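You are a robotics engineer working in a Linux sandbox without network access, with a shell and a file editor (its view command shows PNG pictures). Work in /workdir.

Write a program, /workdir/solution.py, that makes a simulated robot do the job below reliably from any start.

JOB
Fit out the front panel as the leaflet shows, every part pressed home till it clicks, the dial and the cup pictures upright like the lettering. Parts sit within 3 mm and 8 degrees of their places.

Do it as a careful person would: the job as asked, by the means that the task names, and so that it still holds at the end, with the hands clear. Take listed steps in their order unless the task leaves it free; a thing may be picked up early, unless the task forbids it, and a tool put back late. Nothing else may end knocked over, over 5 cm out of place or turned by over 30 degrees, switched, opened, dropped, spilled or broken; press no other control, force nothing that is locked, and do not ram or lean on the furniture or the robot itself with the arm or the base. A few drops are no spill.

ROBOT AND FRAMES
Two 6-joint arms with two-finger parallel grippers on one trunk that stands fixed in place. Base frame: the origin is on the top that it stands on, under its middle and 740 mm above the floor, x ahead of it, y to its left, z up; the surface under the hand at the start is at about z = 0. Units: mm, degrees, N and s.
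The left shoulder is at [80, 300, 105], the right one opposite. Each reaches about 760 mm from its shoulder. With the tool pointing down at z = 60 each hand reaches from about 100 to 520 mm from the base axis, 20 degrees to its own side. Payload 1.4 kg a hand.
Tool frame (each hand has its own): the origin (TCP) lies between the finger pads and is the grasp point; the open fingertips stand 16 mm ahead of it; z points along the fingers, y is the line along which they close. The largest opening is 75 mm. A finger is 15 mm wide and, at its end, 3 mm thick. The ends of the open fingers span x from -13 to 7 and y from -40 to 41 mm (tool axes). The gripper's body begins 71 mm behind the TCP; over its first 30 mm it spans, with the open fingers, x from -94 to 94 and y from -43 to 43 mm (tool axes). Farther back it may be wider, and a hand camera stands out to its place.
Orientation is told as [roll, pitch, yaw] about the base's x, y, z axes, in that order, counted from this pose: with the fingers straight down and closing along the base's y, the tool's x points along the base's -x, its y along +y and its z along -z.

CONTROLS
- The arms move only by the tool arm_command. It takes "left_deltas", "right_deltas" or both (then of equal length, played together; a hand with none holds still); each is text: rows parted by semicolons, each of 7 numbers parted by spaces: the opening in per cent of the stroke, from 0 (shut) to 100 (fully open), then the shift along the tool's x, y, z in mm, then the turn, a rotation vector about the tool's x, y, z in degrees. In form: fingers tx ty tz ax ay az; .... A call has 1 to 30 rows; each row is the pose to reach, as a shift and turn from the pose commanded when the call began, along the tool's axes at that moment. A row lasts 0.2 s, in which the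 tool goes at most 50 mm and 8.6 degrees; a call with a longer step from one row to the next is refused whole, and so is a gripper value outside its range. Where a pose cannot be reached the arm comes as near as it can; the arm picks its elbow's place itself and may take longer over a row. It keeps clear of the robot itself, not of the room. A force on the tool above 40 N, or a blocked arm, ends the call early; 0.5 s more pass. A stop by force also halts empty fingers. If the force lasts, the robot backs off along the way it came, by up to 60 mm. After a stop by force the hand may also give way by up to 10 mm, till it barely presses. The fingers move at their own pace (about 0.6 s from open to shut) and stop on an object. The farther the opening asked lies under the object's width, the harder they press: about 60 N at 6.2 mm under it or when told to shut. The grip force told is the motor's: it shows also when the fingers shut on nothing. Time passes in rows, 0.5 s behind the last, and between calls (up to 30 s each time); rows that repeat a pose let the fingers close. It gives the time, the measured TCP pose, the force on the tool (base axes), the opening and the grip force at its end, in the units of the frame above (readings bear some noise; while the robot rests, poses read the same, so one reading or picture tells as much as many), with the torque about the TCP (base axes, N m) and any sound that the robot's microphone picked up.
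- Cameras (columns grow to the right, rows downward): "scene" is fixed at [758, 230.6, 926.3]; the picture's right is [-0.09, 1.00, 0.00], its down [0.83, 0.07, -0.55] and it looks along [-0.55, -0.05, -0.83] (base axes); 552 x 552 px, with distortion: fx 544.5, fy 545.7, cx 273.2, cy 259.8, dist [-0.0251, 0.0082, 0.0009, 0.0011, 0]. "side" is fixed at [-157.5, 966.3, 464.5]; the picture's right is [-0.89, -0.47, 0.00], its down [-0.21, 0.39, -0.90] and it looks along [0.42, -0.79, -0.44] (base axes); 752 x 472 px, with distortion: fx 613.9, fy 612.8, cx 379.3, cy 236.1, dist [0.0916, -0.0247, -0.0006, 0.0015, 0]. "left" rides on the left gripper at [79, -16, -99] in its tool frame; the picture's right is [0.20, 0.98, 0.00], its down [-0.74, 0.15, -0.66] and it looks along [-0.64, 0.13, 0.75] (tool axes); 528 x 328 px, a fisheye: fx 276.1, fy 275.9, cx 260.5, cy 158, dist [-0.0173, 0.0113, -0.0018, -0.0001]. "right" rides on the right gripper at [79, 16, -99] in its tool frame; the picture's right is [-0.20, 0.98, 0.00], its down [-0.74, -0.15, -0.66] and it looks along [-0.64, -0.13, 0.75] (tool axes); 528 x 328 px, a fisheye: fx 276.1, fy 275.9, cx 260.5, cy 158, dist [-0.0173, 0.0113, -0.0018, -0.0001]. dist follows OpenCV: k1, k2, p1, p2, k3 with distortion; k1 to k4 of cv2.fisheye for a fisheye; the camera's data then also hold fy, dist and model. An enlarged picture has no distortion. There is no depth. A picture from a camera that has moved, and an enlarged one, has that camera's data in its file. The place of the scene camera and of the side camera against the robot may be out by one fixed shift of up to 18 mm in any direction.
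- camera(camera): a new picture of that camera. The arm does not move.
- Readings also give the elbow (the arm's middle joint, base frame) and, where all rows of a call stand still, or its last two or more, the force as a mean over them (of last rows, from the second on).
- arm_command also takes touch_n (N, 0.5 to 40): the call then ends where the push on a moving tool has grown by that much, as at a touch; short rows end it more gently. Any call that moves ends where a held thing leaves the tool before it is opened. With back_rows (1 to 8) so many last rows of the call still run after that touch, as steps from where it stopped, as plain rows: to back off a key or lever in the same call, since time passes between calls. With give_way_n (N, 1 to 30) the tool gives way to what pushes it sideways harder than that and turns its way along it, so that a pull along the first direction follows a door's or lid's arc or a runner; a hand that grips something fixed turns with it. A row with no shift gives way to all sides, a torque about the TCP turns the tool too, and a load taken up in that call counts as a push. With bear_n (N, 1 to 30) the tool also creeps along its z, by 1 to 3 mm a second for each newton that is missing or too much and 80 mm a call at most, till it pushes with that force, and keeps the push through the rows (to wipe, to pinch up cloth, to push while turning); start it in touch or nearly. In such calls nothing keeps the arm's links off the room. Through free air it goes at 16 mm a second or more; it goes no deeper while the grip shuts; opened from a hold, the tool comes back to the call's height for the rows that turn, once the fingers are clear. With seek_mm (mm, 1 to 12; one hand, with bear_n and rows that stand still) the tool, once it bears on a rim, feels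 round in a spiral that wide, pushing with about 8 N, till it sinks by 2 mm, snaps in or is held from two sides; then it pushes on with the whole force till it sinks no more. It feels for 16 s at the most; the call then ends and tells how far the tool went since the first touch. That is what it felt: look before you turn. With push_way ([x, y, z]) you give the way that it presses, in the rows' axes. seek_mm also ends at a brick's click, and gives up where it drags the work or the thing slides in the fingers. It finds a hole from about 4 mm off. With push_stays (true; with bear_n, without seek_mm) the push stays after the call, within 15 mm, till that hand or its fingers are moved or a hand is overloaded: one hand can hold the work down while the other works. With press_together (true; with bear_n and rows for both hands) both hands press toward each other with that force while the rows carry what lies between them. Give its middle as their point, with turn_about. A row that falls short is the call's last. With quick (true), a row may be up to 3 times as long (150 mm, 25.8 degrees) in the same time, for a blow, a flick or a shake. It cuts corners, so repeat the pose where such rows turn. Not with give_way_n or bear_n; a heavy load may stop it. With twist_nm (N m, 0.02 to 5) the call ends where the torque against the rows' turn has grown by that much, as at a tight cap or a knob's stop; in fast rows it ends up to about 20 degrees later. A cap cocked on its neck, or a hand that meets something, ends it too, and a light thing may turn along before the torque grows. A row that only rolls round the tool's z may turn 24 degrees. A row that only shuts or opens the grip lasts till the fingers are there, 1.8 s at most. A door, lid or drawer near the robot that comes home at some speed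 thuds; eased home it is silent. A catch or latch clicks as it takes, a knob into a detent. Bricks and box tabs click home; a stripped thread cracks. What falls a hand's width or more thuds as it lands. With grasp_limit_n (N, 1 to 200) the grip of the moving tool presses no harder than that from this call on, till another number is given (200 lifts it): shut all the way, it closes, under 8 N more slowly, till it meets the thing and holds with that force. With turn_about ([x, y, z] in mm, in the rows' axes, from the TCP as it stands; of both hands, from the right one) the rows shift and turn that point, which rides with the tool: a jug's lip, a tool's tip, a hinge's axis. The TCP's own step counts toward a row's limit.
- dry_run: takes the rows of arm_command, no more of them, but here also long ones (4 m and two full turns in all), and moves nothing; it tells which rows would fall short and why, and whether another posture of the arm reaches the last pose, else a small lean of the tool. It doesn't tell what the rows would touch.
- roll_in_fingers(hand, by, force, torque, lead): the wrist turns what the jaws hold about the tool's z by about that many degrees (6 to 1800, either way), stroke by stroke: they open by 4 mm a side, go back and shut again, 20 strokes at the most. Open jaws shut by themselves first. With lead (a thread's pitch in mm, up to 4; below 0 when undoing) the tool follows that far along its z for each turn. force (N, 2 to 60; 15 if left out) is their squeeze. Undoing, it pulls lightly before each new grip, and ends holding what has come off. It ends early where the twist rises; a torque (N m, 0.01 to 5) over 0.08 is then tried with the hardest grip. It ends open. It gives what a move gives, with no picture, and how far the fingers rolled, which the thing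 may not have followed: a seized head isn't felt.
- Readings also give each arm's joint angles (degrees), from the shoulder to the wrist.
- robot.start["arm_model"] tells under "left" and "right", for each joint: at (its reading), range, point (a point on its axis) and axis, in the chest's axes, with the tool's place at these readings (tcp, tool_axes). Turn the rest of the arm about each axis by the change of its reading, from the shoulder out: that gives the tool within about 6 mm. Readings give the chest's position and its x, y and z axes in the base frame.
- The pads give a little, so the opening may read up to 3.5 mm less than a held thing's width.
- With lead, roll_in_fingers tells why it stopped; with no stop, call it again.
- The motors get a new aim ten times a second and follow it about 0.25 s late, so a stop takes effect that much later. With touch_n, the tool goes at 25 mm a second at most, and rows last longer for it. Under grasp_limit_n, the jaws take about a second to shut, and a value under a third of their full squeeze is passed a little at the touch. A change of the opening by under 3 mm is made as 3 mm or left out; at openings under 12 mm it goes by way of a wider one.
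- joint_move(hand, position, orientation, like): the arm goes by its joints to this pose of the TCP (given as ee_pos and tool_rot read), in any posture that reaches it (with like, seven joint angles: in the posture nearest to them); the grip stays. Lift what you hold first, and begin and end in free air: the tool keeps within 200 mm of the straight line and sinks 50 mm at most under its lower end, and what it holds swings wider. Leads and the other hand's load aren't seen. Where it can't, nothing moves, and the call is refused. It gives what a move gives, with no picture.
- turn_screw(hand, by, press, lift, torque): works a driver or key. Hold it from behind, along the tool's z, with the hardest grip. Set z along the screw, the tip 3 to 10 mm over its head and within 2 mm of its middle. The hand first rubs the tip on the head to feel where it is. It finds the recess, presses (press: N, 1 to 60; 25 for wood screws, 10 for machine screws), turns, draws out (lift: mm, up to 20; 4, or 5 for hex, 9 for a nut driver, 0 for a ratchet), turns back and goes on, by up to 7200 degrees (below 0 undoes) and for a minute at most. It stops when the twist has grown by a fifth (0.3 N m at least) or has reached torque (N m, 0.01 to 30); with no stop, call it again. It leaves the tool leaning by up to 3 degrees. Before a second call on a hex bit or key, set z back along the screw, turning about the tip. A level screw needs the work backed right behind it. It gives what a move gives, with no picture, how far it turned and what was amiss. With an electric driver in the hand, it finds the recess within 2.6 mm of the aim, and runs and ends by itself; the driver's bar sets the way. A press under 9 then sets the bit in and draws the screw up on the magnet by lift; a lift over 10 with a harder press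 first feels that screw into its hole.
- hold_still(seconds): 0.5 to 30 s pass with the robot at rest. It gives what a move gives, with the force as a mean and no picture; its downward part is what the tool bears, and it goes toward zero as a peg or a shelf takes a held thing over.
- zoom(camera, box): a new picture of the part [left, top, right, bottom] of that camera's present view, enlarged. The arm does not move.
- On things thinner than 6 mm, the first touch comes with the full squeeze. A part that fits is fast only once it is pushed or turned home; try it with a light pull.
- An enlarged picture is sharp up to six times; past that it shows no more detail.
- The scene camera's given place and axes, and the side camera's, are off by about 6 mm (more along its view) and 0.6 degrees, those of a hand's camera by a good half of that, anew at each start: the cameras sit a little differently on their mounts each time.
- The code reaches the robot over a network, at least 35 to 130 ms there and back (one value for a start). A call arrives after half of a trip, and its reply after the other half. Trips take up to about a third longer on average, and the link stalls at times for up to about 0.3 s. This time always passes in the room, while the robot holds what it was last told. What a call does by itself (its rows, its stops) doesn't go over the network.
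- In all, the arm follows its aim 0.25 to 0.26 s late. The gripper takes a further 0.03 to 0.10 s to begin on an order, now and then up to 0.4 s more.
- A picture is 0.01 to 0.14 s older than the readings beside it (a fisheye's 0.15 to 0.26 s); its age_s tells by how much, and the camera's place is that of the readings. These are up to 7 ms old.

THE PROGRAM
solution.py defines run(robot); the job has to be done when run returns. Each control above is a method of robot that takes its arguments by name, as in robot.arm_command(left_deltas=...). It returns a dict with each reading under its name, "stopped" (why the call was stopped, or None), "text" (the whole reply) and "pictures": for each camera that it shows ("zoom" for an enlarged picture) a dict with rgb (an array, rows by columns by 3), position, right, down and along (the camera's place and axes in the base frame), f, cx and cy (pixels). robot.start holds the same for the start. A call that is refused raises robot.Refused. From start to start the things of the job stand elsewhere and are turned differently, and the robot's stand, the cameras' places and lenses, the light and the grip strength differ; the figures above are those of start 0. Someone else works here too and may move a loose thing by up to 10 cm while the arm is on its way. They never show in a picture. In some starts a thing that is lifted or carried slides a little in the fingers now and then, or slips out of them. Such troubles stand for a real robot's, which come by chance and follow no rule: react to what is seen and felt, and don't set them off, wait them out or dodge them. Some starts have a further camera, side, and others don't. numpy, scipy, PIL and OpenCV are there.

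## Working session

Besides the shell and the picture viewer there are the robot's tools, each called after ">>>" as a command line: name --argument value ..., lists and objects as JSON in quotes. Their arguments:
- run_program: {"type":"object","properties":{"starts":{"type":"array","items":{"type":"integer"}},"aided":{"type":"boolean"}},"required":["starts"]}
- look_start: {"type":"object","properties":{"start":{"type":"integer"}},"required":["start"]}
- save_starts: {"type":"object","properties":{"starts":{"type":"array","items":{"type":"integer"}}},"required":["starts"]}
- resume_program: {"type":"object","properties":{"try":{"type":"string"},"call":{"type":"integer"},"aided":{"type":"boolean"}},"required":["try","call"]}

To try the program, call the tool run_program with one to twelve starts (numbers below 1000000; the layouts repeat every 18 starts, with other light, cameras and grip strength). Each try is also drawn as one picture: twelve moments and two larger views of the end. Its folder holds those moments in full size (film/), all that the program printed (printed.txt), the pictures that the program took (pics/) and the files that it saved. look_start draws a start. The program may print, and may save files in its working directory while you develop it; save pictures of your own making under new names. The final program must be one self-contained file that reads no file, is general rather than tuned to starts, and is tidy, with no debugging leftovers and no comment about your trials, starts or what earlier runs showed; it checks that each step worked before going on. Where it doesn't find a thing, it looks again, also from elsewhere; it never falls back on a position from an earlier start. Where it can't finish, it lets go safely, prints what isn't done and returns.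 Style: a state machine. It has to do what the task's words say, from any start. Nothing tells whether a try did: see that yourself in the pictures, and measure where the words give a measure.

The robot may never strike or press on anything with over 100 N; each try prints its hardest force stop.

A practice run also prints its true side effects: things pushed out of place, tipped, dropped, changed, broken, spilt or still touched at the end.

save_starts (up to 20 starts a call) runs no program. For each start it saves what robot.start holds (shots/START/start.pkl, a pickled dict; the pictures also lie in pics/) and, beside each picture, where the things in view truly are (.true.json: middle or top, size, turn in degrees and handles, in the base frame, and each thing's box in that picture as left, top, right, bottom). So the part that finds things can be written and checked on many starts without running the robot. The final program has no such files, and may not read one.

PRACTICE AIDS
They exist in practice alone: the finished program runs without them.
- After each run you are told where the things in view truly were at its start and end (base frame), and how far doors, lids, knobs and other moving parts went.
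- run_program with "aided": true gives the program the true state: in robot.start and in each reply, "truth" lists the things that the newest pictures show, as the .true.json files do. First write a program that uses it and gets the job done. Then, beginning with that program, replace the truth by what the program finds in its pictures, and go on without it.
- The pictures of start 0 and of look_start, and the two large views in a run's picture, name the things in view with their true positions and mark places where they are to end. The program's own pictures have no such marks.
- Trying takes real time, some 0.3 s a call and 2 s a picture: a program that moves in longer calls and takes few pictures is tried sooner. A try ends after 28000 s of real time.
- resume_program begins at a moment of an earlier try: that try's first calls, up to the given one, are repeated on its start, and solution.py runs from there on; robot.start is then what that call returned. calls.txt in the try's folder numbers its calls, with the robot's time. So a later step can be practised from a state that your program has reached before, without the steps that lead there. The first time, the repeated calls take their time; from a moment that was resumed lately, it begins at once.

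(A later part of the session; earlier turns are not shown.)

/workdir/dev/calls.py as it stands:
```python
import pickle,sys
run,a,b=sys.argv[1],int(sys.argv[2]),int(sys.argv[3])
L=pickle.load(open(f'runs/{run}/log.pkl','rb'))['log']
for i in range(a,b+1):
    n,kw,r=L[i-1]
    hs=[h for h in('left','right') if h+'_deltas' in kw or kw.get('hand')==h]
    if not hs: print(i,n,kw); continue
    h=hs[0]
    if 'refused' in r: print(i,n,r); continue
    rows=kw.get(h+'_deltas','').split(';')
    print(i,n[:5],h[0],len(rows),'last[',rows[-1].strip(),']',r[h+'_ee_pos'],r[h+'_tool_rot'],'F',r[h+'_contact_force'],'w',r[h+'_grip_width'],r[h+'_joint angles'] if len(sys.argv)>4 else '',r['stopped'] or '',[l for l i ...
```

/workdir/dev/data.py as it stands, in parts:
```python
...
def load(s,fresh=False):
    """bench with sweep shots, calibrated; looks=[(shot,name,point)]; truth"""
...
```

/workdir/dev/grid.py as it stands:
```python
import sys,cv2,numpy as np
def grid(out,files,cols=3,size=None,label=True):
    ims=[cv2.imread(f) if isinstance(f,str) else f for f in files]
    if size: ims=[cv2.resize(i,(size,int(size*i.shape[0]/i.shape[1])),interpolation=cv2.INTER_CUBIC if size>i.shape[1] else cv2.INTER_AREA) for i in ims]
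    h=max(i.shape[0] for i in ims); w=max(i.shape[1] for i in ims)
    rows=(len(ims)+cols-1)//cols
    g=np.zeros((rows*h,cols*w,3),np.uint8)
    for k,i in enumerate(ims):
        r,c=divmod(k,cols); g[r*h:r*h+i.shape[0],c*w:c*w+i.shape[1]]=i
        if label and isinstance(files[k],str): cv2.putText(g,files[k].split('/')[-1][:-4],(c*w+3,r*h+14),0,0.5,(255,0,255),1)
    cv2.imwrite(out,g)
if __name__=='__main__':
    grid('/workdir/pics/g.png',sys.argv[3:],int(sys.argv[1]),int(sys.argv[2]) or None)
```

>>> run_program --starts '[61,66,79,84,55,56]'

```text
start 61: the program ran to its end; ended at 3584 s after 1719 calls; force stops 0; side effects: none; picture: runs/027_start61/film.png
truly, at the start (base frame, mm): front panel middle [303.0, 228.0, 27.0], turned 62.0 degrees; white button cap middle [601.0, 414.0, 9.0], turned -15.0 degrees; yellow button cap middle [713.0, 219.0, 9.0], turned -12.0 degrees; green button cap middle [524.0, 60.0, 12.0], turned 126.0 degrees; blue button cap middle [496.0, 227.0, 11.0], turned 121.0 degrees; red button cap middle [473.0, 1.0, 9.0], turned -80.0 degrees; panel gauge middle [250.0, -148.0, 22.0], turned -119.0 degrees; green pilot lens middle [393.0, -71.0, 8.0], turned 79.0 degrees; orange pilot lens middle [552.0, 257.0, 16.0], turned -72.0 degrees; mains rocker middle [148.0, -113.0, 13.0], turned -49.0 degrees; walnut knob middle [535.0, 392.0, 14.0], turned -174.0 degrees; walnut knob middle [140.0, -13.0, 14.0], turned 0.0 degrees; brass union nut middle [203.0, -411.0, 12.0], turned -136.0 degrees; brass union nut middle [229.0, -438.0, 12.0], turned 117.0 degrees; kitting board middle [546.0, 182.0, 4.0], turned -131.0 degrees; brass union nut middle [180.0, -435.0, 12.0], turned -60.0 degrees
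truly, at the end (base frame, mm): front panel middle [303.0, 228.0, 27.0], turned 62.0 degrees; white button cap middle [271.0, 169.0, 43.0], turned 62.0 degrees; yellow button cap middle [286.0, 196.0, 43.0], turned 62.0 degrees; green button cap middle [301.0, 224.0, 43.0], turned 62.0 degrees; blue button cap middle [315.0, 251.0, 43.0], turned 61.0 degrees; red button cap middle [330.0, 278.0, 43.0], turned 61.0 degrees; panel gauge middle [244.0, 118.0, 29.0], turned 76.0 degrees; green pilot lens middle [393.0, -71.0, 8.0], turned 79.0 degrees; orange pilot lens middle [552.0, 257.0, 16.0], turned -72.0 degrees; mains rocker middle [148.0, -113.0, 13.0], turned -49.0 degrees; walnut knob middle [535.0, 392.0, 14.0], turned -174.0 degrees; walnut knob middle [140.0, -13.0, 14.0], turned 0.0 degrees; brass union nut middle [157.0, -458.0, 12.0], turned 86.0 degrees; brass union nut middle [180.0, -435.0, 12.0], turned -60.0 degrees; brass union nut middle [203.0, -411.0, 12.0], turned -136.0 degrees; parts bin middle [219.0, -474.0, 30.0], turned -135.0 degrees
Not fitted: gauge, orange lens, green lens, rocker, steam knob, water knob
calls 1719 real 3005 cpu 671 mem 405 began 07:05

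start 66: the program ran to its end; ended at 990 s after 508 calls; force stops 0; side effects: none; picture: runs/027_start66/film.png
truly, at the start (base frame, mm): front panel middle [246.0, 2.0, 27.0], turned 84.0 degrees; white button cap middle [236.0, 375.0, 9.0], turned 35.0 degrees; yellow button cap middle [468.0, 346.0, 9.0], turned -34.0 degrees; green button cap middle [484.0, 2.0, 9.0], turned -77.0 degrees; blue button cap middle [401.0, 322.0, 9.0], turned 24.0 degrees; red button cap middle [422.0, 115.0, 17.0], turned 106.0 degrees; panel gauge middle [381.0, -367.0, 18.0], turned -110.0 degrees; green pilot lens middle [402.0, -214.0, 16.0], turned 125.0 degrees; orange pilot lens middle [472.0, -184.0, 11.0], turned 38.0 degrees; mains rocker middle [318.0, -268.0, 13.0], turned -16.0 degrees; walnut knob middle [178.0, 316.0, 14.0], turned 1.0 degrees; walnut knob middle [144.0, -415.0, 14.0], turned -53.0 degrees; kitting board middle [412.0, -159.0, 15.0], turned -90.0 degrees; kitting board middle [395.0, 120.0, 4.0], turned -91.0 degrees; leaflet middle [631.0, 46.0, 133.0], turned -92.0 degrees; brass union nut middle [584.0, -563.0, 12.0], turned 131.0 degrees
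truly, at the end (base frame, mm): front panel middle [244.0, 1.0, 27.0], turned 85.0 degrees; white button cap middle [238.0, -65.0, 43.0], turned 84.0 degrees; yellow button cap middle [241.0, -34.0, 43.0], turned 84.0 degrees; green button cap middle [244.0, -4.0, 43.0], turned 85.0 degrees; blue button cap middle [247.0, 27.0, 43.0], turned 84.0 degrees; red button cap middle [250.0, 58.0, 43.0], turned 84.0 degrees; panel gauge middle [232.0, -123.0, 28.0], turned 85.0 degrees; green pilot lens middle [232.0, 103.0, 31.0], turned -141.0 degrees; orange pilot lens middle [276.0, 99.0, 31.0], turned 145.0 degrees; mains rocker middle [258.0, 143.0, 31.0], turned 85.0 degrees; walnut knob middle [262.0, 191.0, 54.0], turned 84.0 degrees; walnut knob middle [226.0, -188.0, 54.0], turned 26.0 degrees
All parts are fitted.
calls 508 real 936 cpu 110 mem 428 began 07:16

start 79: the program ran to its end; ended at 1540 s after 853 calls; force stops 0; side effects: none; picture: runs/027_start79/film.png
truly, at the start (base frame, mm): front panel middle [303.0, 228.0, 27.0], turned 62.0 degrees; white button cap middle [601.0, 414.0, 9.0], turned -15.0 degrees; yellow button cap middle [713.0, 219.0, 9.0], turned -12.0 degrees; green button cap middle [524.0, 60.0, 12.0], turned 126.0 degrees; blue button cap middle [496.0, 227.0, 11.0], turned 121.0 degrees; red button cap middle [473.0, 1.0, 9.0], turned -80.0 degrees; panel gauge middle [250.0, -148.0, 22.0], turned -119.0 degrees; green pilot lens middle [393.0, -71.0, 8.0], turned 79.0 degrees; orange pilot lens middle [552.0, 257.0, 16.0], turned -72.0 degrees; mains rocker middle [148.0, -113.0, 13.0], turned -49.0 degrees; walnut knob middle [535.0, 392.0, 14.0], turned -174.0 degrees; walnut knob middle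 [140.0, -13.0, 14.0], turned 0.0 degrees; brass union nut middle [203.0, -411.0, 12.0], turned -136.0 degrees; brass union nut middle [229.0, -438.0, 12.0], turned 117.0 degrees; kitting board middle [546.0, 182.0, 4.0], turned -131.0 degrees; brass union nut middle [180.0, -435.0, 12.0], turned -60.0 degrees
truly, at the end (base frame, mm): front panel middle [302.0, 228.0, 27.0], turned 61.0 degrees; white button cap middle [270.0, 169.0, 43.0], turned 61.0 degrees; yellow button cap middle [285.0, 196.0, 43.0], turned 61.0 degrees; green button cap middle [300.0, 224.0, 43.0], turned 61.0 degrees; blue button cap middle [315.0, 251.0, 43.0], turned 61.0 degrees; red button cap middle [330.0, 278.0, 43.0], turned 61.0 degrees; panel gauge middle [243.0, 118.0, 28.0], turned 66.0 degrees; green pilot lens middle [331.0, 326.0, 31.0], turned 107.0 degrees; orange pilot lens middle [369.0, 305.0, 31.0], turned 139.0 degrees; mains rocker middle [370.0, 353.0, 31.0], turned 62.0 degrees; walnut knob middle [393.0, 395.0, 54.0], turned 16.0 degrees; walnut knob middle [212.0, 61.0, 54.0], turned -174.0 degrees; brass union nut middle [157.0, -458.0, 12.0], turned 86.0 degrees; brass union nut middle [180.0, -435.0, 12.0], turned -60.0 degrees; brass union nut middle [203.0, -411.0, 12.0], turned -136.0 degrees; parts bin middle [219.0, -474.0, 30.0], turned -135.0 degrees
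All parts are fitted.
calls 853 real 1401 cpu 174 mem 424 began 07:06

start 84: the program ran to its end; ended at 976 s after 533 calls; force stops 0; side effects: none; picture: runs/027_start84/film.png
truly, at the start (base frame, mm): front panel middle [246.0, 2.0, 27.0], turned 84.0 degrees; white button cap middle [236.0, 375.0, 9.0], turned 35.0 degrees; yellow button cap middle [468.0, 346.0, 9.0], turned -34.0 degrees; green button cap middle [484.0, 2.0, 9.0], turned -77.0 degrees; blue button cap middle [401.0, 322.0, 9.0], turned 24.0 degrees; red button cap middle [422.0, 115.0, 17.0], turned 106.0 degrees; panel gauge middle [381.0, -367.0, 18.0], turned -110.0 degrees; green pilot lens middle [402.0, -214.0, 16.0], turned 125.0 degrees; orange pilot lens middle [472.0, -184.0, 11.0], turned 38.0 degrees; mains rocker middle [318.0, -268.0, 13.0], turned -16.0 degrees; walnut knob middle [178.0, 316.0, 14.0], turned 1.0 degrees; walnut knob middle [144.0, -415.0, 14.0], turned -53.0 degrees; kitting board middle [412.0, -159.0, 15.0], turned -90.0 degrees; kitting board middle [395.0, 120.0, 4.0], turned -91.0 degrees; brass union nut middle [584.0, -497.0, 12.0], turned -91.0 degrees; leaflet middle [631.0, 46.0, 133.0], turned -92.0 degrees
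truly, at the end (base frame, mm): front panel middle [246.0, 1.0, 27.0], turned 84.0 degrees; white button cap middle [239.0, -66.0, 43.0], turned 84.0 degrees; yellow button cap middle [242.0, -35.0, 43.0], turned 84.0 degrees; green button cap middle [245.0, -4.0, 43.0], turned 84.0 degrees; blue button cap middle [248.0, 27.0, 43.0], turned 83.0 degrees; red button cap middle [251.0, 57.0, 43.0], turned 84.0 degrees; panel gauge middle [233.0, -124.0, 28.0], turned 84.0 degrees; green pilot lens middle [234.0, 102.0, 31.0], turned -158.0 degrees; orange pilot lens middle [278.0, 98.0, 31.0], turned -37.0 degrees; mains rocker middle [260.0, 142.0, 31.0], turned 84.0 degrees; walnut knob middle [265.0, 190.0, 54.0], turned 175.0 degrees; walnut knob middle [226.0, -188.0, 54.0], turned 27.0 degrees
All parts are fitted.
calls 533 real 946 cpu 99 mem 414 began 07:05

start 55: the program ran to its end; ended at 859 s after 494 calls; force stops 0; side effects: none; picture: runs/027_start55/film.png
truly, at the start (base frame, mm): front panel middle [214.0, 224.0, 27.0], turned -99.0 degrees; white button cap middle [198.0, 504.0, 9.0], turned -147.0 degrees; yellow button cap middle [484.0, 201.0, 9.0], turned -164.0 degrees; green button cap middle [432.0, 194.0, 9.0], turned 99.0 degrees; blue button cap middle [421.0, 548.0, 9.0], turned 82.0 degrees; red button cap middle [492.0, 351.0, 9.0], turned -17.0 degrees; panel gauge middle [196.0, -155.0, 18.0], turned 157.0 degrees; green pilot lens middle [422.0, 403.0, 16.0], turned 50.0 degrees; orange pilot lens middle [443.0, 270.0, 16.0], turned 121.0 degrees; mains rocker middle [334.0, 87.0, 21.0], turned 179.0 degrees; walnut knob middle [351.0, 545.0, 14.0], turned 14.0 degrees; walnut knob middle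 [78.0, -76.0, 14.0], turned 109.0 degrees; kitting board middle [405.0, 355.0, 4.0], turned -90.0 degrees; brass union nut middle [584.0, -297.0, 12.0], turned -91.0 degrees; brass union nut middle [584.0, -330.0, 12.0], turned -15.0 degrees; brass union nut middle [584.0, -363.0, 12.0], turned 131.0 degrees
truly, at the end (base frame, mm): front panel middle [214.0, 223.0, 27.0], turned -99.0 degrees; white button cap middle [225.0, 289.0, 43.0], turned -99.0 degrees; yellow button cap middle [220.0, 259.0, 43.0], turned -100.0 degrees; green button cap middle [215.0, 228.0, 43.0], turned -99.0 degrees; blue button cap middle [210.0, 198.0, 43.0], turned -100.0 degrees; red button cap middle [205.0, 167.0, 43.0], turned -100.0 degrees; panel gauge middle [234.0, 347.0, 28.0], turned -99.0 degrees; green pilot lens middle [220.0, 121.0, 31.0], turned 37.0 degrees; orange pilot lens middle [177.0, 128.0, 31.0], turned 167.0 degrees; mains rocker middle [191.0, 83.0, 31.0], turned -99.0 degrees; walnut knob middle [244.0, 411.0, 54.0], turned -77.0 degrees; walnut knob middle [184.0, 36.0, 54.0], turned 17.0 degrees; kitting board middle [405.0, 355.0, 4.0], turned -90.0 degrees; cam ring middle [243.0, -853.0, 19.0], turned -55.0 degrees
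All parts are fitted.
calls 494 real 860 cpu 94 mem 419 began 07:16

start 56: the program ran to its end; ended at 996 s after 562 calls; force stops 0; side effects: none; picture: runs/027_start56/film.png
truly, at the start (base frame, mm): front panel middle [255.0, 147.0, 27.0], turned -90.0 degrees; white button cap middle [126.0, 260.0, 9.0], turned -97.0 degrees; yellow button cap middle [273.0, 440.0, 9.0], turned -168.0 degrees; green button cap middle [488.0, 288.0, 9.0], turned 49.0 degrees; blue button cap middle [225.0, 446.0, 9.0], turned -123.0 degrees; red button cap middle [509.0, 431.0, 9.0], turned 56.0 degrees; panel gauge middle [169.0, -151.0, 18.0], turned -76.0 degrees; green pilot lens middle [353.0, -176.0, 8.0], turned -139.0 degrees; orange pilot lens middle [374.0, -253.0, 8.0], turned -144.0 degrees; mains rocker middle [474.0, -15.0, 13.0], turned -179.0 degrees; walnut knob middle [124.0, 468.0, 14.0], turned 25.0 degrees; walnut knob middle [213.0, -260.0, 14.0], turned 93.0 degrees; kitting board middle [405.0, 255.0, 4.0], turned -90.0 degrees; brass union nut middle [584.0, -397.0, 12.0], turned -91.0 degrees; brass union nut middle [584.0, -430.0, 12.0], turned -15.0 degrees; brass union nut middle [621.0, -397.0, 12.0], turned 162.0 degrees
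truly, at the end (base frame, mm): front panel middle [253.0, 146.0, 27.0], turned -91.0 degrees; white button cap middle [254.0, 213.0, 43.0], turned -91.0 degrees; yellow button cap middle [254.0, 182.0, 43.0], turned -91.0 degrees; green button cap middle [253.0, 151.0, 43.0], turned -91.0 degrees; blue button cap middle [253.0, 120.0, 43.0], turned -91.0 degrees; red button cap middle [252.0, 89.0, 43.0], turned -91.0 degrees; panel gauge middle [255.0, 271.0, 28.0], turned -91.0 degrees; green pilot lens middle [274.0, 45.0, 31.0], turned -50.0 degrees; orange pilot lens middle [230.0, 46.0, 31.0], turned 163.0 degrees; mains rocker middle [251.0, 4.0, 31.0], turned -90.0 degrees; walnut knob middle [256.0, 336.0, 54.0], turned -68.0 degrees; walnut knob middle [250.0, -44.0, 54.0], turned 119.0 degrees
All parts are fitted.
calls 562 real 954 cpu 95 mem 406 began 07:03
```

```bash
cd /workdir; dev/st 027_start61 | cut -c1-700; echo; dev/st 027_start79 | cut -c1-400
```

```text
surv take 
175 [white cap] seek ok
335 [yellow cap] appr gras carr look carr look set_ seek ok
378 [green cap] appr seek appr gras carr look set_ seek appr gras carr alig inse chec pres *snap chec 
445 [blue cap] appr gras carr look set_ seek !!Blocked(out of reach)@465 reco seek ok
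619 [red cap] ok
653 [gauge left] appr gras carr alig inse chec appr seek fini repo 


surv take 
159 [white cap] seek appr gras carr look set_ seek ok
338 [yellow cap] appr gras carr look set_ seek ok
384 [green cap] appr gras carr look set_ seek appr gras carr alig inse chec pres *snap chec 
463 [blue cap] appr gras carr look set_ seek ok
509 [red cap] appr gras carr alig inse alig inse *snap chec 
551 [gauge left] appr gras carr alig inse chec pres *snap chec 
596 [orange lens] appr gras carr alig inse chec pres *snap chec 
642 [green lens] appr gras carr look set_ seek ok
695 [rocker left] appr gras carr look set_ seek appr gras carr look set_ seek appr gras carr alig inse chec pres *snap chec 
787 [steam knob] ok
820 [water knob] ok
852 [left t] fini repo 
```

```bash
cd /workdir && grep -n "== approach gauge" runs/027_start61/debug.txt | head -2; awk '/== approach gauge/{f=1} f' runs/027_start61/debug.txt | head -100 | cut -c1-190
```

```text
288:653 == approach gauge left t 1206.00
322:694 == approach gauge right t 1276.50
653 == approach gauge left t 1206.00
653   pick right tilt 3.74 y 0.06 [ 247.  -149.8   40.1] open 68.00
656   again [ 247.6 -149.8   20.4] moved [ 2.1 -1.4  3.7  1.7 -3.3 -2.6] v113
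656   pick right tilt 5.57 y 0.09 [ 248.5 -152.    43.7] open 68.00
656 == grasp gauge right t 1214.30
657   settle [ 0.4 -1.  -2.  -0.1  0.3 -0.1]
658   settle [ 0.2 -0.4 -1.3 -0.   0.3  0.2]
661   hold True s0.90 a0.86 q0.71 sh1.0 w 53.00 off [-0.2  0.6 -0.1 -4.3 -3.4 -1.7] at [-0.2  0.6 24.6] v114
661 == carry gauge right t 1221.30
661   plan seat tilt 11.98 [239.6 117.7  53.5] rel 0.95
662 == align gauge right t 1227.40
663   measure p0.92/189 s0.88 a0.87 q0.70 sh1.0 foot [ 5.8  1.  55.6] rot [-2.7 -4.3 -1. ] at [ 0.4  0.6 24.5] cal [1.8 0.2 1.7] v115
668   settle [-0.1 -0.8 -3.3  0.4  0.1  0.4]
669   measure p0.91/199 s0.86 a0.90 q0.71 sh1.0 foot [ 1.5  0.1 30.7] rot [-0.2 -0.6 -0.4] at [ 0.5  0.6 24.5] cal [1.3 0.3 1.5] v116
673   settle [ 0.3 -2.3 -2.   0.  -0.2  0.9]
674   measure p0.92/204 s0.86 a0.92 q0.72 sh1.0 foot [ 2.6  1.5 29.2] rot [ 0.3 -0.7 -1. ] at [ 0.5  0.5 24.5] cal [1.1 0.3 1.3] v117
678   settle [ 0.2 -0.2 -0.7  0.3 -0.   1.3]
679   measure p0.92/207 s0.86 a0.93 q0.73 sh1.0 foot [ 0.5  0.5 27.2] rot [ 0.  -0.3 -1.2] at [ 0.5  0.5 24.5] cal [1.1 0.5 1.9] v118
679 == insert gauge right t 1254.00
679   height 27.19
680   height 16.90
680   height 16.90
680   height 16.90
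681   height 2.28
682   press 9 F [ 0.1  2.2 12.5] enc [-1.3  2.  -2.8] clicks 0 w 53.00
683   press 15 F [-0.5  2.4 19.1] enc [-3.4  2.3 -5.1] clicks 0 w 53.00
684   press 21 F [-1.2 -1.8 22.9] enc [-5.6  2.9 -8.1] clicks 0 w 53.00
685   press 26 F [-0.8  1.4 28.5] enc [ -6.7   3.4 -12.9] clicks 0 w 53.00
686   press 29 F [-1.   3.5 33.2] enc [ -7.2   3.9 -13.6] clicks 0 w 53.00
689   measure p0.96/187 s0.85 a0.97 q0.75 sh1.0 foot [ 0.7 -0.2  0.7] rot [ 0.1 -0.5  0.1] at [ 0.5  0.4 24.4] cal [-0.1  0.5  0.6] v119
689   height 0.66
693 == check gauge right t 1276.50
694   measure p0.91/199 cal [-0.6  0.2  0.7] v120
694   seated s0.87 a0.97 q0.78 sh1.0 [ 0.4  2.2  4.3 11.9] [0.  0.4 2.2] clicks 0 v121
694 == approach gauge right t 1276.50
694   pick left tilt 1.53 y 0.03 [245.4 117.3  55.8] open 68.00
699   sight gauge [243.2 119.4  32.4] s0.33 a0.83 q0.25 sh1.0 [229.6 140.4  62.4] up [0.8 0.2 0.6] v122
699   again None v123
699 == seek gauge left t 1294.70
701   sight gauge [243.2 119.4  32.4] s0.20 a0.64 q0.12 sh1.0 [243.2 111.8  58.7] up [-0.5 -0.1  0.8] v124
702   sight gauge [243.2 119.4  32.4] s0.31 a0.97 q0.27 sh1.0 [353.3  56.1  38.4] up [-0.3 -0.8  0.5] v125
704   sight gauge [353.3  56.1  38.4] s0.23 a0.96 q0.21 sh1.0 [372.   38.1  35.7] up [-0.1 -0.7  0.7] v126
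706   sight gauge [243.2 119.4  32.4] s0.33 a0.77 q0.23 sh1.0 [262.7 104.   48.5] up [ 0. -0.  1.] v127
707   sight gauge [243.2 119.4  32.4] s0.27 a0.91 q0.22 sh0.4 [361.6 227.2  24.5] up [-0.1  0.4  0.9] v128
709   sight gauge [243.2 119.4  32.4] s0.16 a0.87 q0.13 sh1.0 [250.3 144.8  61.1] up [ 0. -0.  1.] v129
710   sight gauge [243.2 119.4  32.4] s0.50 a0.99 q0.43 sh0.5 [341.9  31.3  34.6] up [ 0.3 -0.5  0.8] v130
712   sight gauge [341.9  31.3  34.6] s0.27 a0.96 q0.24 sh1.0 [375.2  42.6  25.7] up [ 0. -0.  1.] v131
830   sight gauge [358.  16.  26.] s0.31 a0.96 q0.27 sh1.0 [394.5  51.3  25.5] up [ 0. -0.  1.] v132
832   sight gauge [394.5  51.3  25.5] s0.24 a0.82 q0.18 sh1.0 [390.1  52.8  29.6] up [ 0.2 -0.7  0.7] v133
834   sight gauge [390.  46.  26.] s0.24 a0.94 q0.21 sh1.0 [394.6  61.6  34.8] up [-0.1 -0.6  0.8] v134
836   sight gauge [588. 296.  14.] s0.06 a0.99 q0.05 sh1.0 [593.6 273.3  17.3] up [-0.  0.  1.] v135
838   sight gauge [566.  52.  14.] s0.30 a0.79 q0.22 sh1.0 [619.4  23.8  16.3] up [0. 0. 1.] v136
841   sight gauge [-14. 398.  14.] s0.33 a0.50 q0.15 sh1.0 [-29.5 382.5  29. ] up [ 0.6 -0.1  0.8] v137
844   sight gauge [732. 580.  14.] s0.40 a0.82 q0.30 sh1.0 [889.8 589.8  37.3] up [ 0.5 -0.9  0.2] v138
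846   sight gauge [662. 528.  14.] s0.30 a0.80 q0.22 sh1.0 [713.1 602.5  29.1] up [-0.4  0.9  0.2] v139
848   sight gauge [318. 130.  14.] s0.32 a0.91 q0.25 sh0.5 [336.3  77.6  67.9] up [-0.8 -0.1  0.6] v140
850   sight gauge [336.3  77.6  67.9] s0.27 a0.97 q0.24 sh1.0 [364.   54.3  36.6] up [-0.2 -0.7  0.7] v141
852   sight gauge [362. 212.  14.] s0.32 a0.79 q0.22 sh0.6 [334.4 211.   23. ] up [ 0.2 -0.2  1. ] v142
854   sight gauge [438. 354.  14.] s0.47 a0.79 q0.33 sh0.7 [401.4 334.   23.8] up [-0.3 -0.   1. ] v143
856   sight gauge [401.4 334.   23.8] s0.12 a0.81 q0.09 sh1.0 [395.  373.7  50.8] up [ 0. -0.  1.] v144
858   sight gauge [546. 682.  14.] s0.40 a0.78 q0.28 sh1.0 [620.2 731.7  22. ] up [-0.7  0.7  0.2] v145
860   sight gauge [620.2 731.7  22. ] s0.23 a0.62 q0.13 sh1.0 [613.2 760.5  29.3] up [ 1.  -0.2  0.2] v146
864   sight gauge [ 404. -100.   14.] s0.41 a0.81 q0.28 sh0.5 [ 407.7 -162.5   17.1] up [0. 0. 1.] v147
866   sight gauge [ 407.7 -162.5   17.1] s0.30 a0.93 q0.25 sh1.0 [ 401.1 -163.3   18.3] up [-0. -0.  1.] v148
977   sight gauge [392.  44.  26.] s0.25 a0.88 q0.21 sh1.0 [410.4  47.8  26.6] up [ 0. -0.  1.] v149
979   sight gauge [358.  12.  26.] s0.23 a0.96 q0.20 sh1.0 [373.9  24.6  38.2] up [ 0.  -0.6  0.8] v150
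982   sight gauge [-102.  302.   14.] s0.07 a0.66 q0.04 sh1.0 [-127.7  295.3   24. ] up [ 0.4 -0.   0.9] v151
985   sight gauge [648. 126.  14.] s0.31 a0.91 q0.26 sh1.0 [662.1 112.1  36. ] up [ 0.8 -0.6  0.2] v152
987   sight gauge [662.1 112.1  36. ] s0.33 a0.92 q0.27 sh1.0 [657.8  95.1  32.1] up [ 0.8 -0.6  0.2] v153
989   sight gauge [350. 176.  14.] s0.20 a0.75 q0.13 sh0.6 [326.3 189.8  22.5] up [ 0.2 -0.2  0.9] v154
991   sight gauge [-30. 364.  14.] s0.09 a0.98 q0.08 sh1.0 [-46.1 365.6  25.5] up [-0.  0.  1.] v155
993   sight gauge [618. 100.  14.] s0.21 a0.86 q0.17 sh1.0 [663.3  88.6  23.1] up [ 0. -0.  1.] v156
995   sight gauge [526. 238.  26.] s0.07 a1.00 q0.07 sh0.8 [511.6 173.5  17.7] up [ 0. -0.  1.] v157
997   sight gauge [424. -86.  14.] s0.10 a0.90 q0.08 sh1.0 [474.8 -77.7  24.2] up [0. 0. 1.] v158
999   sight gauge [ 398. -108.   14.] s0.16 a0.94 q0.13 sh0.6 [ 400.9 -156.7   29. ] up [ 1.  -0.1  0.2] v159
1003   sight gauge [482. -32.  14.] s0.33 a0.86 q0.26 sh0.9 [528.9 -47.8  19.2] up [0. 0. 1.] v160
1008   sight gauge [528.9 -47.8  19.2] s0.27 a0.93 q0.23 sh1.0 [546.5 -29.5  40.6] up [-0.8 -0.6  0.2] v161
1010   sight gauge [510.  -6.  14.] s0.31 a0.88 q0.25 sh1.0 [559.3 -27.7  31.6] up [ 0.2 -0.6  0.8] v162
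1012   sight gauge [559.3 -27.7  31.6] s0.12 a0.95 q0.11 sh1.0 [546.5  -6.7  25.9] up [1.  0.  0.2] v163
1015   sight gauge [-76. 382.  26.] s0.18 a0.73 q0.12 sh0.9 [-77.4 333.8  25.8] up [-0. -0.  1.] v164
1019   sight gauge [446. -66.  14.] s0.30 a0.84 q0.23 sh0.8 [510.1 -64.3  17.4] up [0. 0. 1.] v165
1021   sight gauge [510.1 -64.3  17.4] s0.33 a0.87 q0.26 sh1.0 [530.8 -50.4  25.3] up [0. 0. 1.] v166
1023   sight gauge [320. 126.  14.] s0.00 a0.00 q0.00 sh0.0 [289.9 160.   17.5] up [-0.  0.  1.] v167
1027   sight gauge [594. 736.  26.] s0.32 a0.80 q0.24 sh1.0 [718.  768.3  17.2] up [-0.5  0.9  0.2] v168
1029   sight gauge [660. 242.  14.] s0.18 a0.84 q0.14 sh0.8 [601.6 232.6  19.7] up [-0. -0.  1.] v169
1031   sight gauge [298.  86.  14.] s0.18 a0.96 q0.16 sh0.9 [348.7  28.5  28.5] up [-0.1 -0.8  0.6] v170
1033   sight gauge [460.  78.  26.] s0.51 a0.88 q0.39 sh0.5 [386.2  50.3  17.9] up [0. 0. 1.] v171
1035   sight gauge [386.2  50.3  17.9] s0.27 a0.96 q0.24 sh1.0 [383.3  63.3  38.3] up [-0.2 -0.6  0.8] v172
1038   sight gauge [-162.  438.   26.] s0.38 a0.46 q0.16 sh0.7 [-214.7  440.4   26.1] up [-0. -0.  1.] v173
1040   sight gauge [  8. 386.  14.] s0.12 a0.86 q0.09 sh0.9 [-46.1 368.3  31.2] up [0.3 0.  1. ] v174
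1043   sight gauge [288.  34.  26.] s0.26 a0.88 q0.21 sh0.8 [255.3  50.   63.4] up [-0.  0.  1.] v175
1047   sight gauge [784. 420.  14.] s0.24 a0.86 q0.19 sh1.0 [910.6 471.9  29.9] up [ 0.5 -0.9  0.2] v176
1050   sight gauge [ 558. -284.   14.] s0.21 a0.59 q0.11 sh1.0 [ 544.5 -312.    26. ] up [-0.2  1.   0.2] v177
1052   sight gauge [202. -84.  26.] s0.09 a1.00 q0.08 sh1.0 [226.1 -72.3  17.5] up [0. 0. 1.] v178
1173   sight gauge [358.  14.  26.] s0.39 a0.66 q0.23 sh1.0 [381.   36.   26.1] up [-0.  0.  1.] v179
1175   sight gauge [381.   36.   26.1] s0.25 a0.78 q0.18 sh1.0 [380.9  37.4  36.3] up [-0.1 -0.5  0.8] v180
1177   sight gauge [392.  44.  26.] s0.34 a0.85 q0.27 sh1.0 [393.1  34.5  38.4] up [-0.2  0.6  0.8] v181
1179   sight gauge [640. 124.  14.] s0.32 a0.83 q0.24 sh1.0 [659.6  90.6  33.4] up [ 0.9 -0.4  0.2] v182
1181   sight gauge [659.6  90.6  33.4] s0.32 a0.86 q0.25 sh1.0 [659.8 106.6  39.7] up [ 0.8 -0.5  0.2] v183
1183   sight gauge [286.  60.  14.] s0.08 a0.68 q0.05 sh1.0 [347.5  48.9  25.4] up [0. 0. 1.] v184
```

```bash
cd /workdir && awk '/== approach gauge/{f=1} /== approach orange/{f=0} f' runs/027_start79/debug.txt | grep -v settle | cut -c1-170; d=runs/027_start61; python3 dev/grid.py 3 500 $d/v118.jpg $d/v119.jpg $d/v120.jpg $d/v121.jpg $d/v123.jpg $d/v124.jpg; python3 dev/calls.py 027_start61 679 694 | cut -c1-220
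```

```text
551 == approach gauge left t 982.70
551   pick right tilt 5.54 y 0.07 [ 250.  -153.    48.6] open 68.00
554   again [ 247.7 -149.5   20.1] moved [-0.5  2.  -5.2  1.1 -2.1 -2.2] v113
554   pick right tilt 5.36 y 0.09 [ 248.6 -151.5   43.4] open 68.00
554 == grasp gauge right t 991.10
560   hold True s0.91 a0.85 q0.71 sh1.0 w 53.40 off [-1.1  0.6 -0.4 -5.  -2.7 -1.6] at [-0.9  0.6 23.4] v114
560 == carry gauge right t 1000.10
560   plan seat tilt 11.90 [240.  117.1  52.5] rel 2.34
561 == align gauge right t 1006.00
562   measure p0.94/191 s0.90 a0.88 q0.73 sh1.0 foot [ 3.6  0.9 57.8] rot [-0.4 -2.4 -0.5] at [-0.6  0.7 23.1] cal [1.5 0.8 1.6] v115
568   measure p0.93/199 s0.90 a0.89 q0.73 sh1.0 foot [ 0.5  0.1 29.3] rot [-0.1 -0.7  0.7] at [-0.6  0.7 23.1] cal [0.6 1.4 2. ] v116
568 == insert gauge right t 1016.10
568   height 29.30
569   height 18.89
570   rub
570   height 6.76
570   height 6.76
571   height 4.27
572   press 9 F [-0.2  2.3 11.7] enc [-2.   1.7 -0.9] clicks 0 w 53.40
573   press 15 F [ 0.2  1.6 19.5] enc [-3.5  2.6 -2.7] clicks 0 w 53.40
574   press 21 F [ 0.   1.3 23.3] enc [-6.6  3.3 -6. ] clicks 0 w 53.40
575   press 26 F [-1.   2.8 29.5] enc [ -7.6   3.7 -11.2] clicks 0 w 53.40
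576   press 29 F [ 0.1  6.3 33.1] enc [ -7.8   4.4 -11.9] clicks 0 w 53.40
579   measure p0.95/196 s0.89 a0.97 q0.79 sh1.0 foot [-0.4 -0.3  2.2] rot [-0.9  0.3  1. ] at [-0.6  0.6 23.1] cal [-0.8  1.5  1. ] v117
579   height 2.20
583 == check gauge right t 1045.70
584   measure p0.98/196 cal [-1.   1.6  0.9] v118
584   seated s0.90 a0.97 q0.79 sh1.0 [0.8 0.9 1.3 2. ] [-0.7 -0.5  0.9] clicks 0 v119
584 == press gauge right t 1045.70
587   measure p0.98/207 cal [-0.3  0.2  1.2] v120
591   press 9 F [ 0.3  2.8 16. ] enc [-0.5  2.8 15.4] clicks 0 w 0.00
592   ## heard: snap
592   press 15 F [-0.6  1.8 20.4] enc [-1.9  3.2 13.3] clicks 1 w 0.00 heard: snap
595 == check gauge right t 1061.70
596   measure p0.96/184 cal [0.6 1.1 1.4] v121
596   seated s0.91 a0.96 q0.80 sh1.0 [ 0.5 -0.2  1.3  4.5] [-0.2 -0.4 -0.2] clicks 1 v122
596 == next_part gauge right t 1061.70
679 zoom {'camera': 'right', 'box': [124, 0, 405, 281]}
680 arm_c r 12 last[ 0.000 -2.276 3.249 12.993 -1.890 -0.354 -0.163 ] [232.7, 126.8, 80.8] [-7.0, 8.1, 176.5] F [-1.7, -5.4, -2.9] w 53.0   []
681 arm_c r 7 last[ 0.000 -0.864 0.052 9.647 1.708 0.188 -1.054 ] [233.7, 126.3, 66.3] [-7.6, 8.4, 177.5] F [0.5, -0.7, -2.0] w 53.0   []
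682 arm_c r 6 last[ 0.000 -23.250 30.461 47.782 -7.683 -5.386 -0.570 ] [230.4, 126.9, 61.2] [-7.4, 7.8, 177.8] F [0.1, 2.2, 12.5] w 53.0   []
683 arm_c r 6 last[ 0.000 -11.210 19.176 22.220 -5.039 -3.064 -0.098 ] [229.2, 125.3, 58.9] [-7.4, 7.7, 177.9] F [-0.5, 2.4, 19.1] w 53.0   []
684 arm_c r 6 last[ 0.000 -9.956 15.897 22.121 -4.389 -2.988 0.093 ] [227.7, 123.8, 55.7] [-6.9, 7.4, 178.1] F [-1.2, -1.8, 22.9] w 53.0   []
685 arm_c r 6 last[ 0.000 -7.481 12.924 18.295 -3.670 -2.448 0.205 ] [226.8, 123.4, 50.8] [-6.3, 7.1, 178.3] F [-0.8, 1.4, 28.5] w 53.0   []
686 arm_c r 6 last[ 0.000 -4.061 7.245 10.996 -2.138 -1.451 0.175 ] [226.2, 123.2, 50.1] [-6.3, 7.0, 178.4] F [-1.0, 3.5, 33.2] w 53.0   []
687 arm_c r 6 last[ 0.000 -3.858 7.141 10.904 -2.129 -1.446 0.214 ] [230.1, 127.1, 62.0] [-7.8, 8.2, 177.9] F [-0.4, 1.6, 6.4] w 53.0  stopped in row 5 (right hand): the arm was blocked (hand on something outside); the c
688 arm_c r 4 last[ 0.000 3.666 -2.762 -4.316 0.837 0.808 0.162 ] [231.7, 127.2, 63.4] [-8.0, 8.6, 177.7] F [-1.0, -3.4, 2.3] w 53.0   []
689 zoom {'camera': 'right', 'box': [95, 0, 423, 328]}
690 arm_c r 2 last[ 0.000 -5.037 8.693 13.040 -2.327 -1.212 -0.121 ] [230.2, 127.5, 62.8] [-8.0, 8.4, 177.9] F [0.6, 0.9, 6.6] w 53.0   []
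691 arm_c r 3 last[ 80.000 0.000 0.000 0.000 0.000 0.000 0.000 ] [229.6, 129.5, 63.1] [-8.4, 8.6, 178.0] F [0.9, 1.9, 6.5] w 60.0   []
692 arm_c r 6 last[ 80.000 -0.479 -2.648 -11.593 0.443 -0.032 -0.298 ] [226.8, 124.2, 62.7] [-6.9, 7.8, 178.5] F [0.8, -2.2, 1.8] w 60.1   []
693 arm_c r 4 last[ 80.000 -1.198 3.050 -11.544 -1.426 -0.859 -0.371 ] [223.0, 122.2, 70.7] [-6.2, 6.3, 178.8] F [-1.4, -3.5, -0.9] w 60.2   []
694 zoom {'camera': 'right', 'box': [86, 0, 409, 323]}
```

View /workdir/pics/g.png

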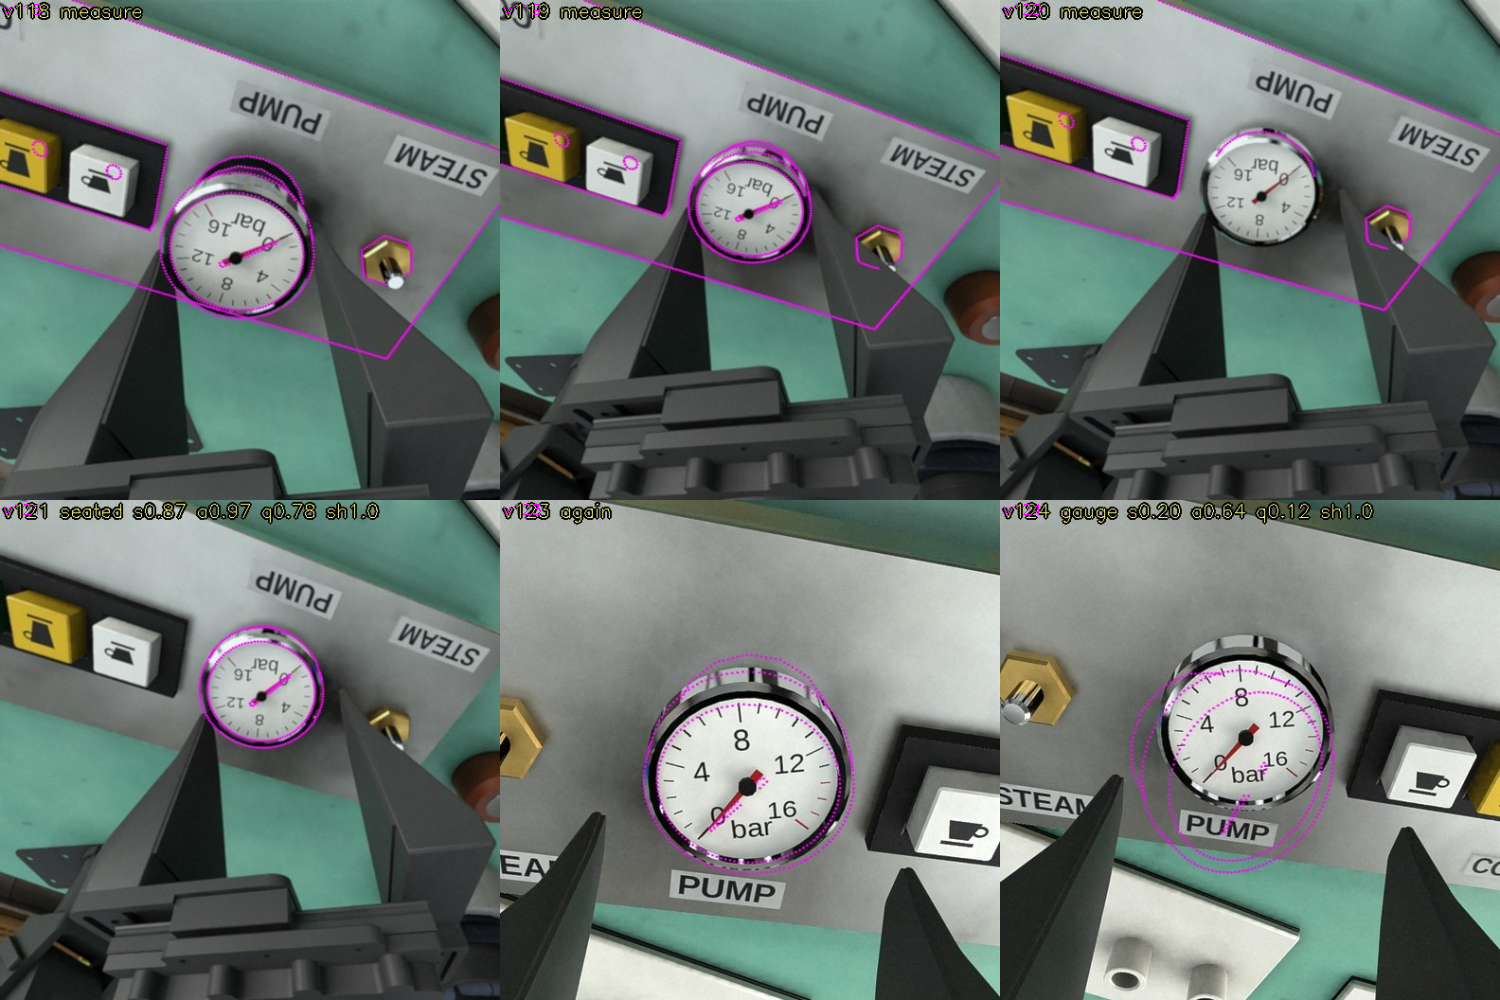

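```bash
cd /workdir && python3 - <<'EOF'
import pickle,glob,re,collections
x=pickle.load(open('runs/027_start61/log.pkl','rb'))['log']
print(x[686][2]['text'][:900])
stats=collections.defaultdict(collections.Counter); odd=[]
for d in sorted(glob.glob('runs/02[2-7]_start*')):
    L=open(d+'/debug.txt').read().split('\n'); st=None; seq=[]
    def flush():
        if seq:
            f,c=seq[-1]; stats[(st[1].split()[-1] if 'cap' in st[1] or 'lens' in st[1] or 'knob' in st[1] else st[1],st[0])][f'{f}'+('' if c else 'x')]+=1
            if not c and f>4: odd.append(f"{d[5:].replace('_start',':')} {st} {f} @{n}")
    for l in L:
        m=re.match(r'(\d+) == (\w+) (.*?) (left|right) t',l)
        if m: flush(); seq=[]; st=(m[2],m[3]); n=m[1]
        m=re.match(r'\d+   press (\d+) ',l)
        if m: seq.append((int(m[1]),'snap' in l))
for k in sorted(stats): print(k,dict(sorted(stats[k].items(),key=lambda x:int(x[0].rstrip('x')))))
print(odd)
for d in sorted(glob.glob('runs/02[2-7]_start*')):
    try: x=pickle.load(open(d+'/log.pkl','rb'))['log']
    except Exception: continue
    s=[(i+1,str(r.get('stopped'))[:40]) for i,(n,k,r) in enumerate(x) if r.get('stopped')]
    if s: print(d[5:],s)
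EOF
```

```text
t: 1269.7
left_ee_pos: [25.2, 498.0, 168.6]
left_tool_rot: [0.3, -10.3, 100.4]
left_contact_force: [-0.1, -1.1, -0.9]
left_moment: [-0.02, 0.01, 0.02]
left_grip_width: 26.2
left_grip_force: 0.0
left_joint angles: [-99.8, -14.3, 0.0, 106.2, 77.9, 90.4, 0.6]
left_elbow: [68.1, 254.9, 360.9]
right_ee_pos: [230.1, 127.1, 62.0]
right_tool_rot: [-7.8, 8.2, 177.9]
right_contact_force: [-0.4, 1.6, 6.4]
right_moment: [0.03, 0.1, 0.05]
right_grip_width: 53.0
right_grip_force: 51.3
right_joint angles: [75.9, 31.5, 0.0, 81.0, 58.1, 96.3, -103.1]
right_elbow: [97.9, -146.8, 329.9]
right joints allow a turn about the tool's z of: [230.0, -10.0]
chest position: [-0.1, -0.1, 104.9]
chest axes: [[1.0, 0.0, 0.0001], [0.0, 1.0, 0.0], [-0.0001, 0.0, 1.0]]
stops so far: 1
stopped in row 5 (right hand): the arm was blocked (hand on something outside); the commanded pose is now the measured one
('cap', 'insert') {'4x': 3, '9': 48, '15': 62, '21': 11, '21x': 2, '29x': 3, '32x': 18}
('cap', 'press') {'9': 4, '15': 12, '21': 1}
('gauge', 'insert') {'4x': 4, '15': 13, '21': 8, '29x': 4, '32x': 5}
('gauge', 'press') {'9': 2, '15': 6, '21': 3}
('knob', 'insert') {'9': 30, '15': 30, '21': 4}
('lens', 'insert') {'4x': 39, '9': 1, '9x': 1, '15x': 2, '15': 7, '21': 3, '21x': 1, '26': 1, '29x': 1, '32x': 9}
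('lens', 'press') {'9': 24, '15': 25, '21': 1, '29x': 1, '32x': 1}
('rocker', 'insert') {'4x': 27, '9': 1, '15': 2, '21': 1, '32x': 1}
('rocker', 'press') {'9': 10, '15': 18}
["022:24 ('insert', 'orange lens') 15 @319", "022:25 ('insert', 'green cap') 32 @492", "022:25 ('insert', 'blue cap') 32 @562", "022:25 ('insert', 'gauge') 29 @645", "022:25 ('press', 'green lens') 32 @770", "022:26 ('insert', 'white cap') 21 @148", "022:26 ('insert', 'red cap') 21 @293", "022:26 ('press', 'green lens') 29 @431", "022:28 ('insert', 'blue cap') 32 @241", "022:28 ('insert', 'green lens') 32 @435", "022:30 ('insert', 'white cap') 29 @136", "022:30 ('insert', 'red cap') 29 @388", "022:33 ('insert', 'yellow cap') 32 @174", "022:33 ('insert', 'red cap') 32 @281", "023:35 ('insert', 'red cap') 32 @261", "023:35 ('insert', 'orange lens') 32 @361", "023:35 ('insert', 'green lens') 32 @420", "023:43 ('insert', 'green cap') 32 @272", "023:43 ('insert', 'red cap') 32 @363", "023:43 ('insert', 'gauge') 29 @406", "023:43 ('insert', 'rocker') 32 @869", "023:51 ('insert', 'red cap') 32 @424", "024:38 ('insert', 'gauge') 32 @314", "024:40 ('insert', 'gauge') 32 @273", "024:40 ('insert', 'orange lens') 32 @323", "024:42 ('insert', 'orange lens') 21 @345", "024:46 ('insert', 'blue cap') 32 @400", "024:51 ('insert', 'red cap') 32 @285", "025:46 ('insert', 'blue cap') 32 @243", "025:47 ('insert', 'orange lens') 32 @333", "025:47 ('insert', 'green lens') 32 @391", "025:49 ('insert', 'gauge') 32 @290", "025:49 ('insert', 'orange lens') 32 @330", "025:49 ('insert', 'green lens') 32 @372", "025:53 ('insert', 'blue cap') 32 @208", "026:54 ('insert', 'gauge') 32 @257", "026:54 ('insert', 'green lens') 32 @380", "026:62 ('insert', 'red cap') 29 @254", "026:62 ('insert', 'gauge') 32 @306", "026:64 ('insert', 'blue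 cap') 32 @288", "027:55 ('insert', 'orange lens') 15 @319", "027:56 ('insert', 'white cap') 32 @139", "027:61 ('insert', 'green cap') 32 @419", "027:61 ('insert', 'blue cap') 32 @604", "027:61 ('insert', 'gauge') 29 @679", "027:66 ('insert', 'green lens') 9 @375", "027:79 ('insert', 'green cap') 32 @436", "027:79 ('insert', 'gauge') 29 @568", "027:84 ('insert', 'green lens') 29 @389"]
022_start25 [(215, 'stopped in row 6 (right hand): the arm w'), (218, 'stopped in row 3 (right hand): the arm w'), (653, 'stopped in row 5 (right hand): the arm w')]
022_start26 [(155, 'stopped in row 6 (left hand): the arm wa'), (300, 'stopped in row 6 (right hand): the force')]
022_start33 [(303, 'stopped in row 6 (right hand): the held ')]
023_start43 [(415, 'stopped in row 6 (right hand): the arm w'), (549, 'stopped in row 8 (right hand): the held '), (917, 'stopped in row 5 (left hand): the held t')]
027_start61 [(687, 'stopped in row 5 (right hand): the arm w')]
027_start79 [(577, 'stopped in row 6 (right hand): the arm w')]
```

```bash
cd /workdir && python3 - <<'EOF'
import glob,re,collections,numpy as np
out=collections.defaultdict(list)
for d in sorted(glob.glob('runs/02[2-7]_start*')):
    last=None
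    for l in open(d+'/debug.txt'):
        m=re.match(r'(\d+) == (\w+) (.*?) (left|right) t',l)
        if m:
            if m[2]=='next_part' and last: out[m[3].split()[-1]].append((*last,d[5:].replace('_start',':')))
        m=re.match(r'\d+   seated .*? \[(.*?)\]',l)
        if m: last=[float(v) for v in m[1].split()]
for k,v in out.items():
    a=np.array([x[:4] for x in v]); print(k,len(a),'beside/above/tilt/turn p50',np.median(a,0),'p95',np.percentile(a,95,0).round(1),'max',a.max(0),[x[4] for x in v if x[3]>3])
EOF
```

```text
cap 170 beside/above/tilt/turn p50 [0.3 0.7 1.3 0.4] p95 [1.1 2.2 2.3 1.1] max [1.8 2.5 3.3 2.1] []
gauge 33 beside/above/tilt/turn p50 [ 0.5 -0.7  0.9  0.3] p95 [ 0.8 -0.2  1.5  2.3] max [0.8 0.1 1.7 4.5] ['027:79']
lens 64 beside/above/tilt/turn p50 [0.4  1.55 1.75 0.  ] p95 [0.9 3.1 2.3 0. ] max [1.2 4.  3.2 0. ] []
rocker 32 beside/above/tilt/turn p50 [0.3 0.6 0.5 0.4] p95 [0.5 1.2 1.2 1.4] max [1.1 1.4 2.1 1.5] []
knob 64 beside/above/tilt/turn p50 [ 0.4 -0.2  1.3  0. ] p95 [1.1 0.6 1.8 0. ] max [1.4 1.2 2.  0. ] []
```

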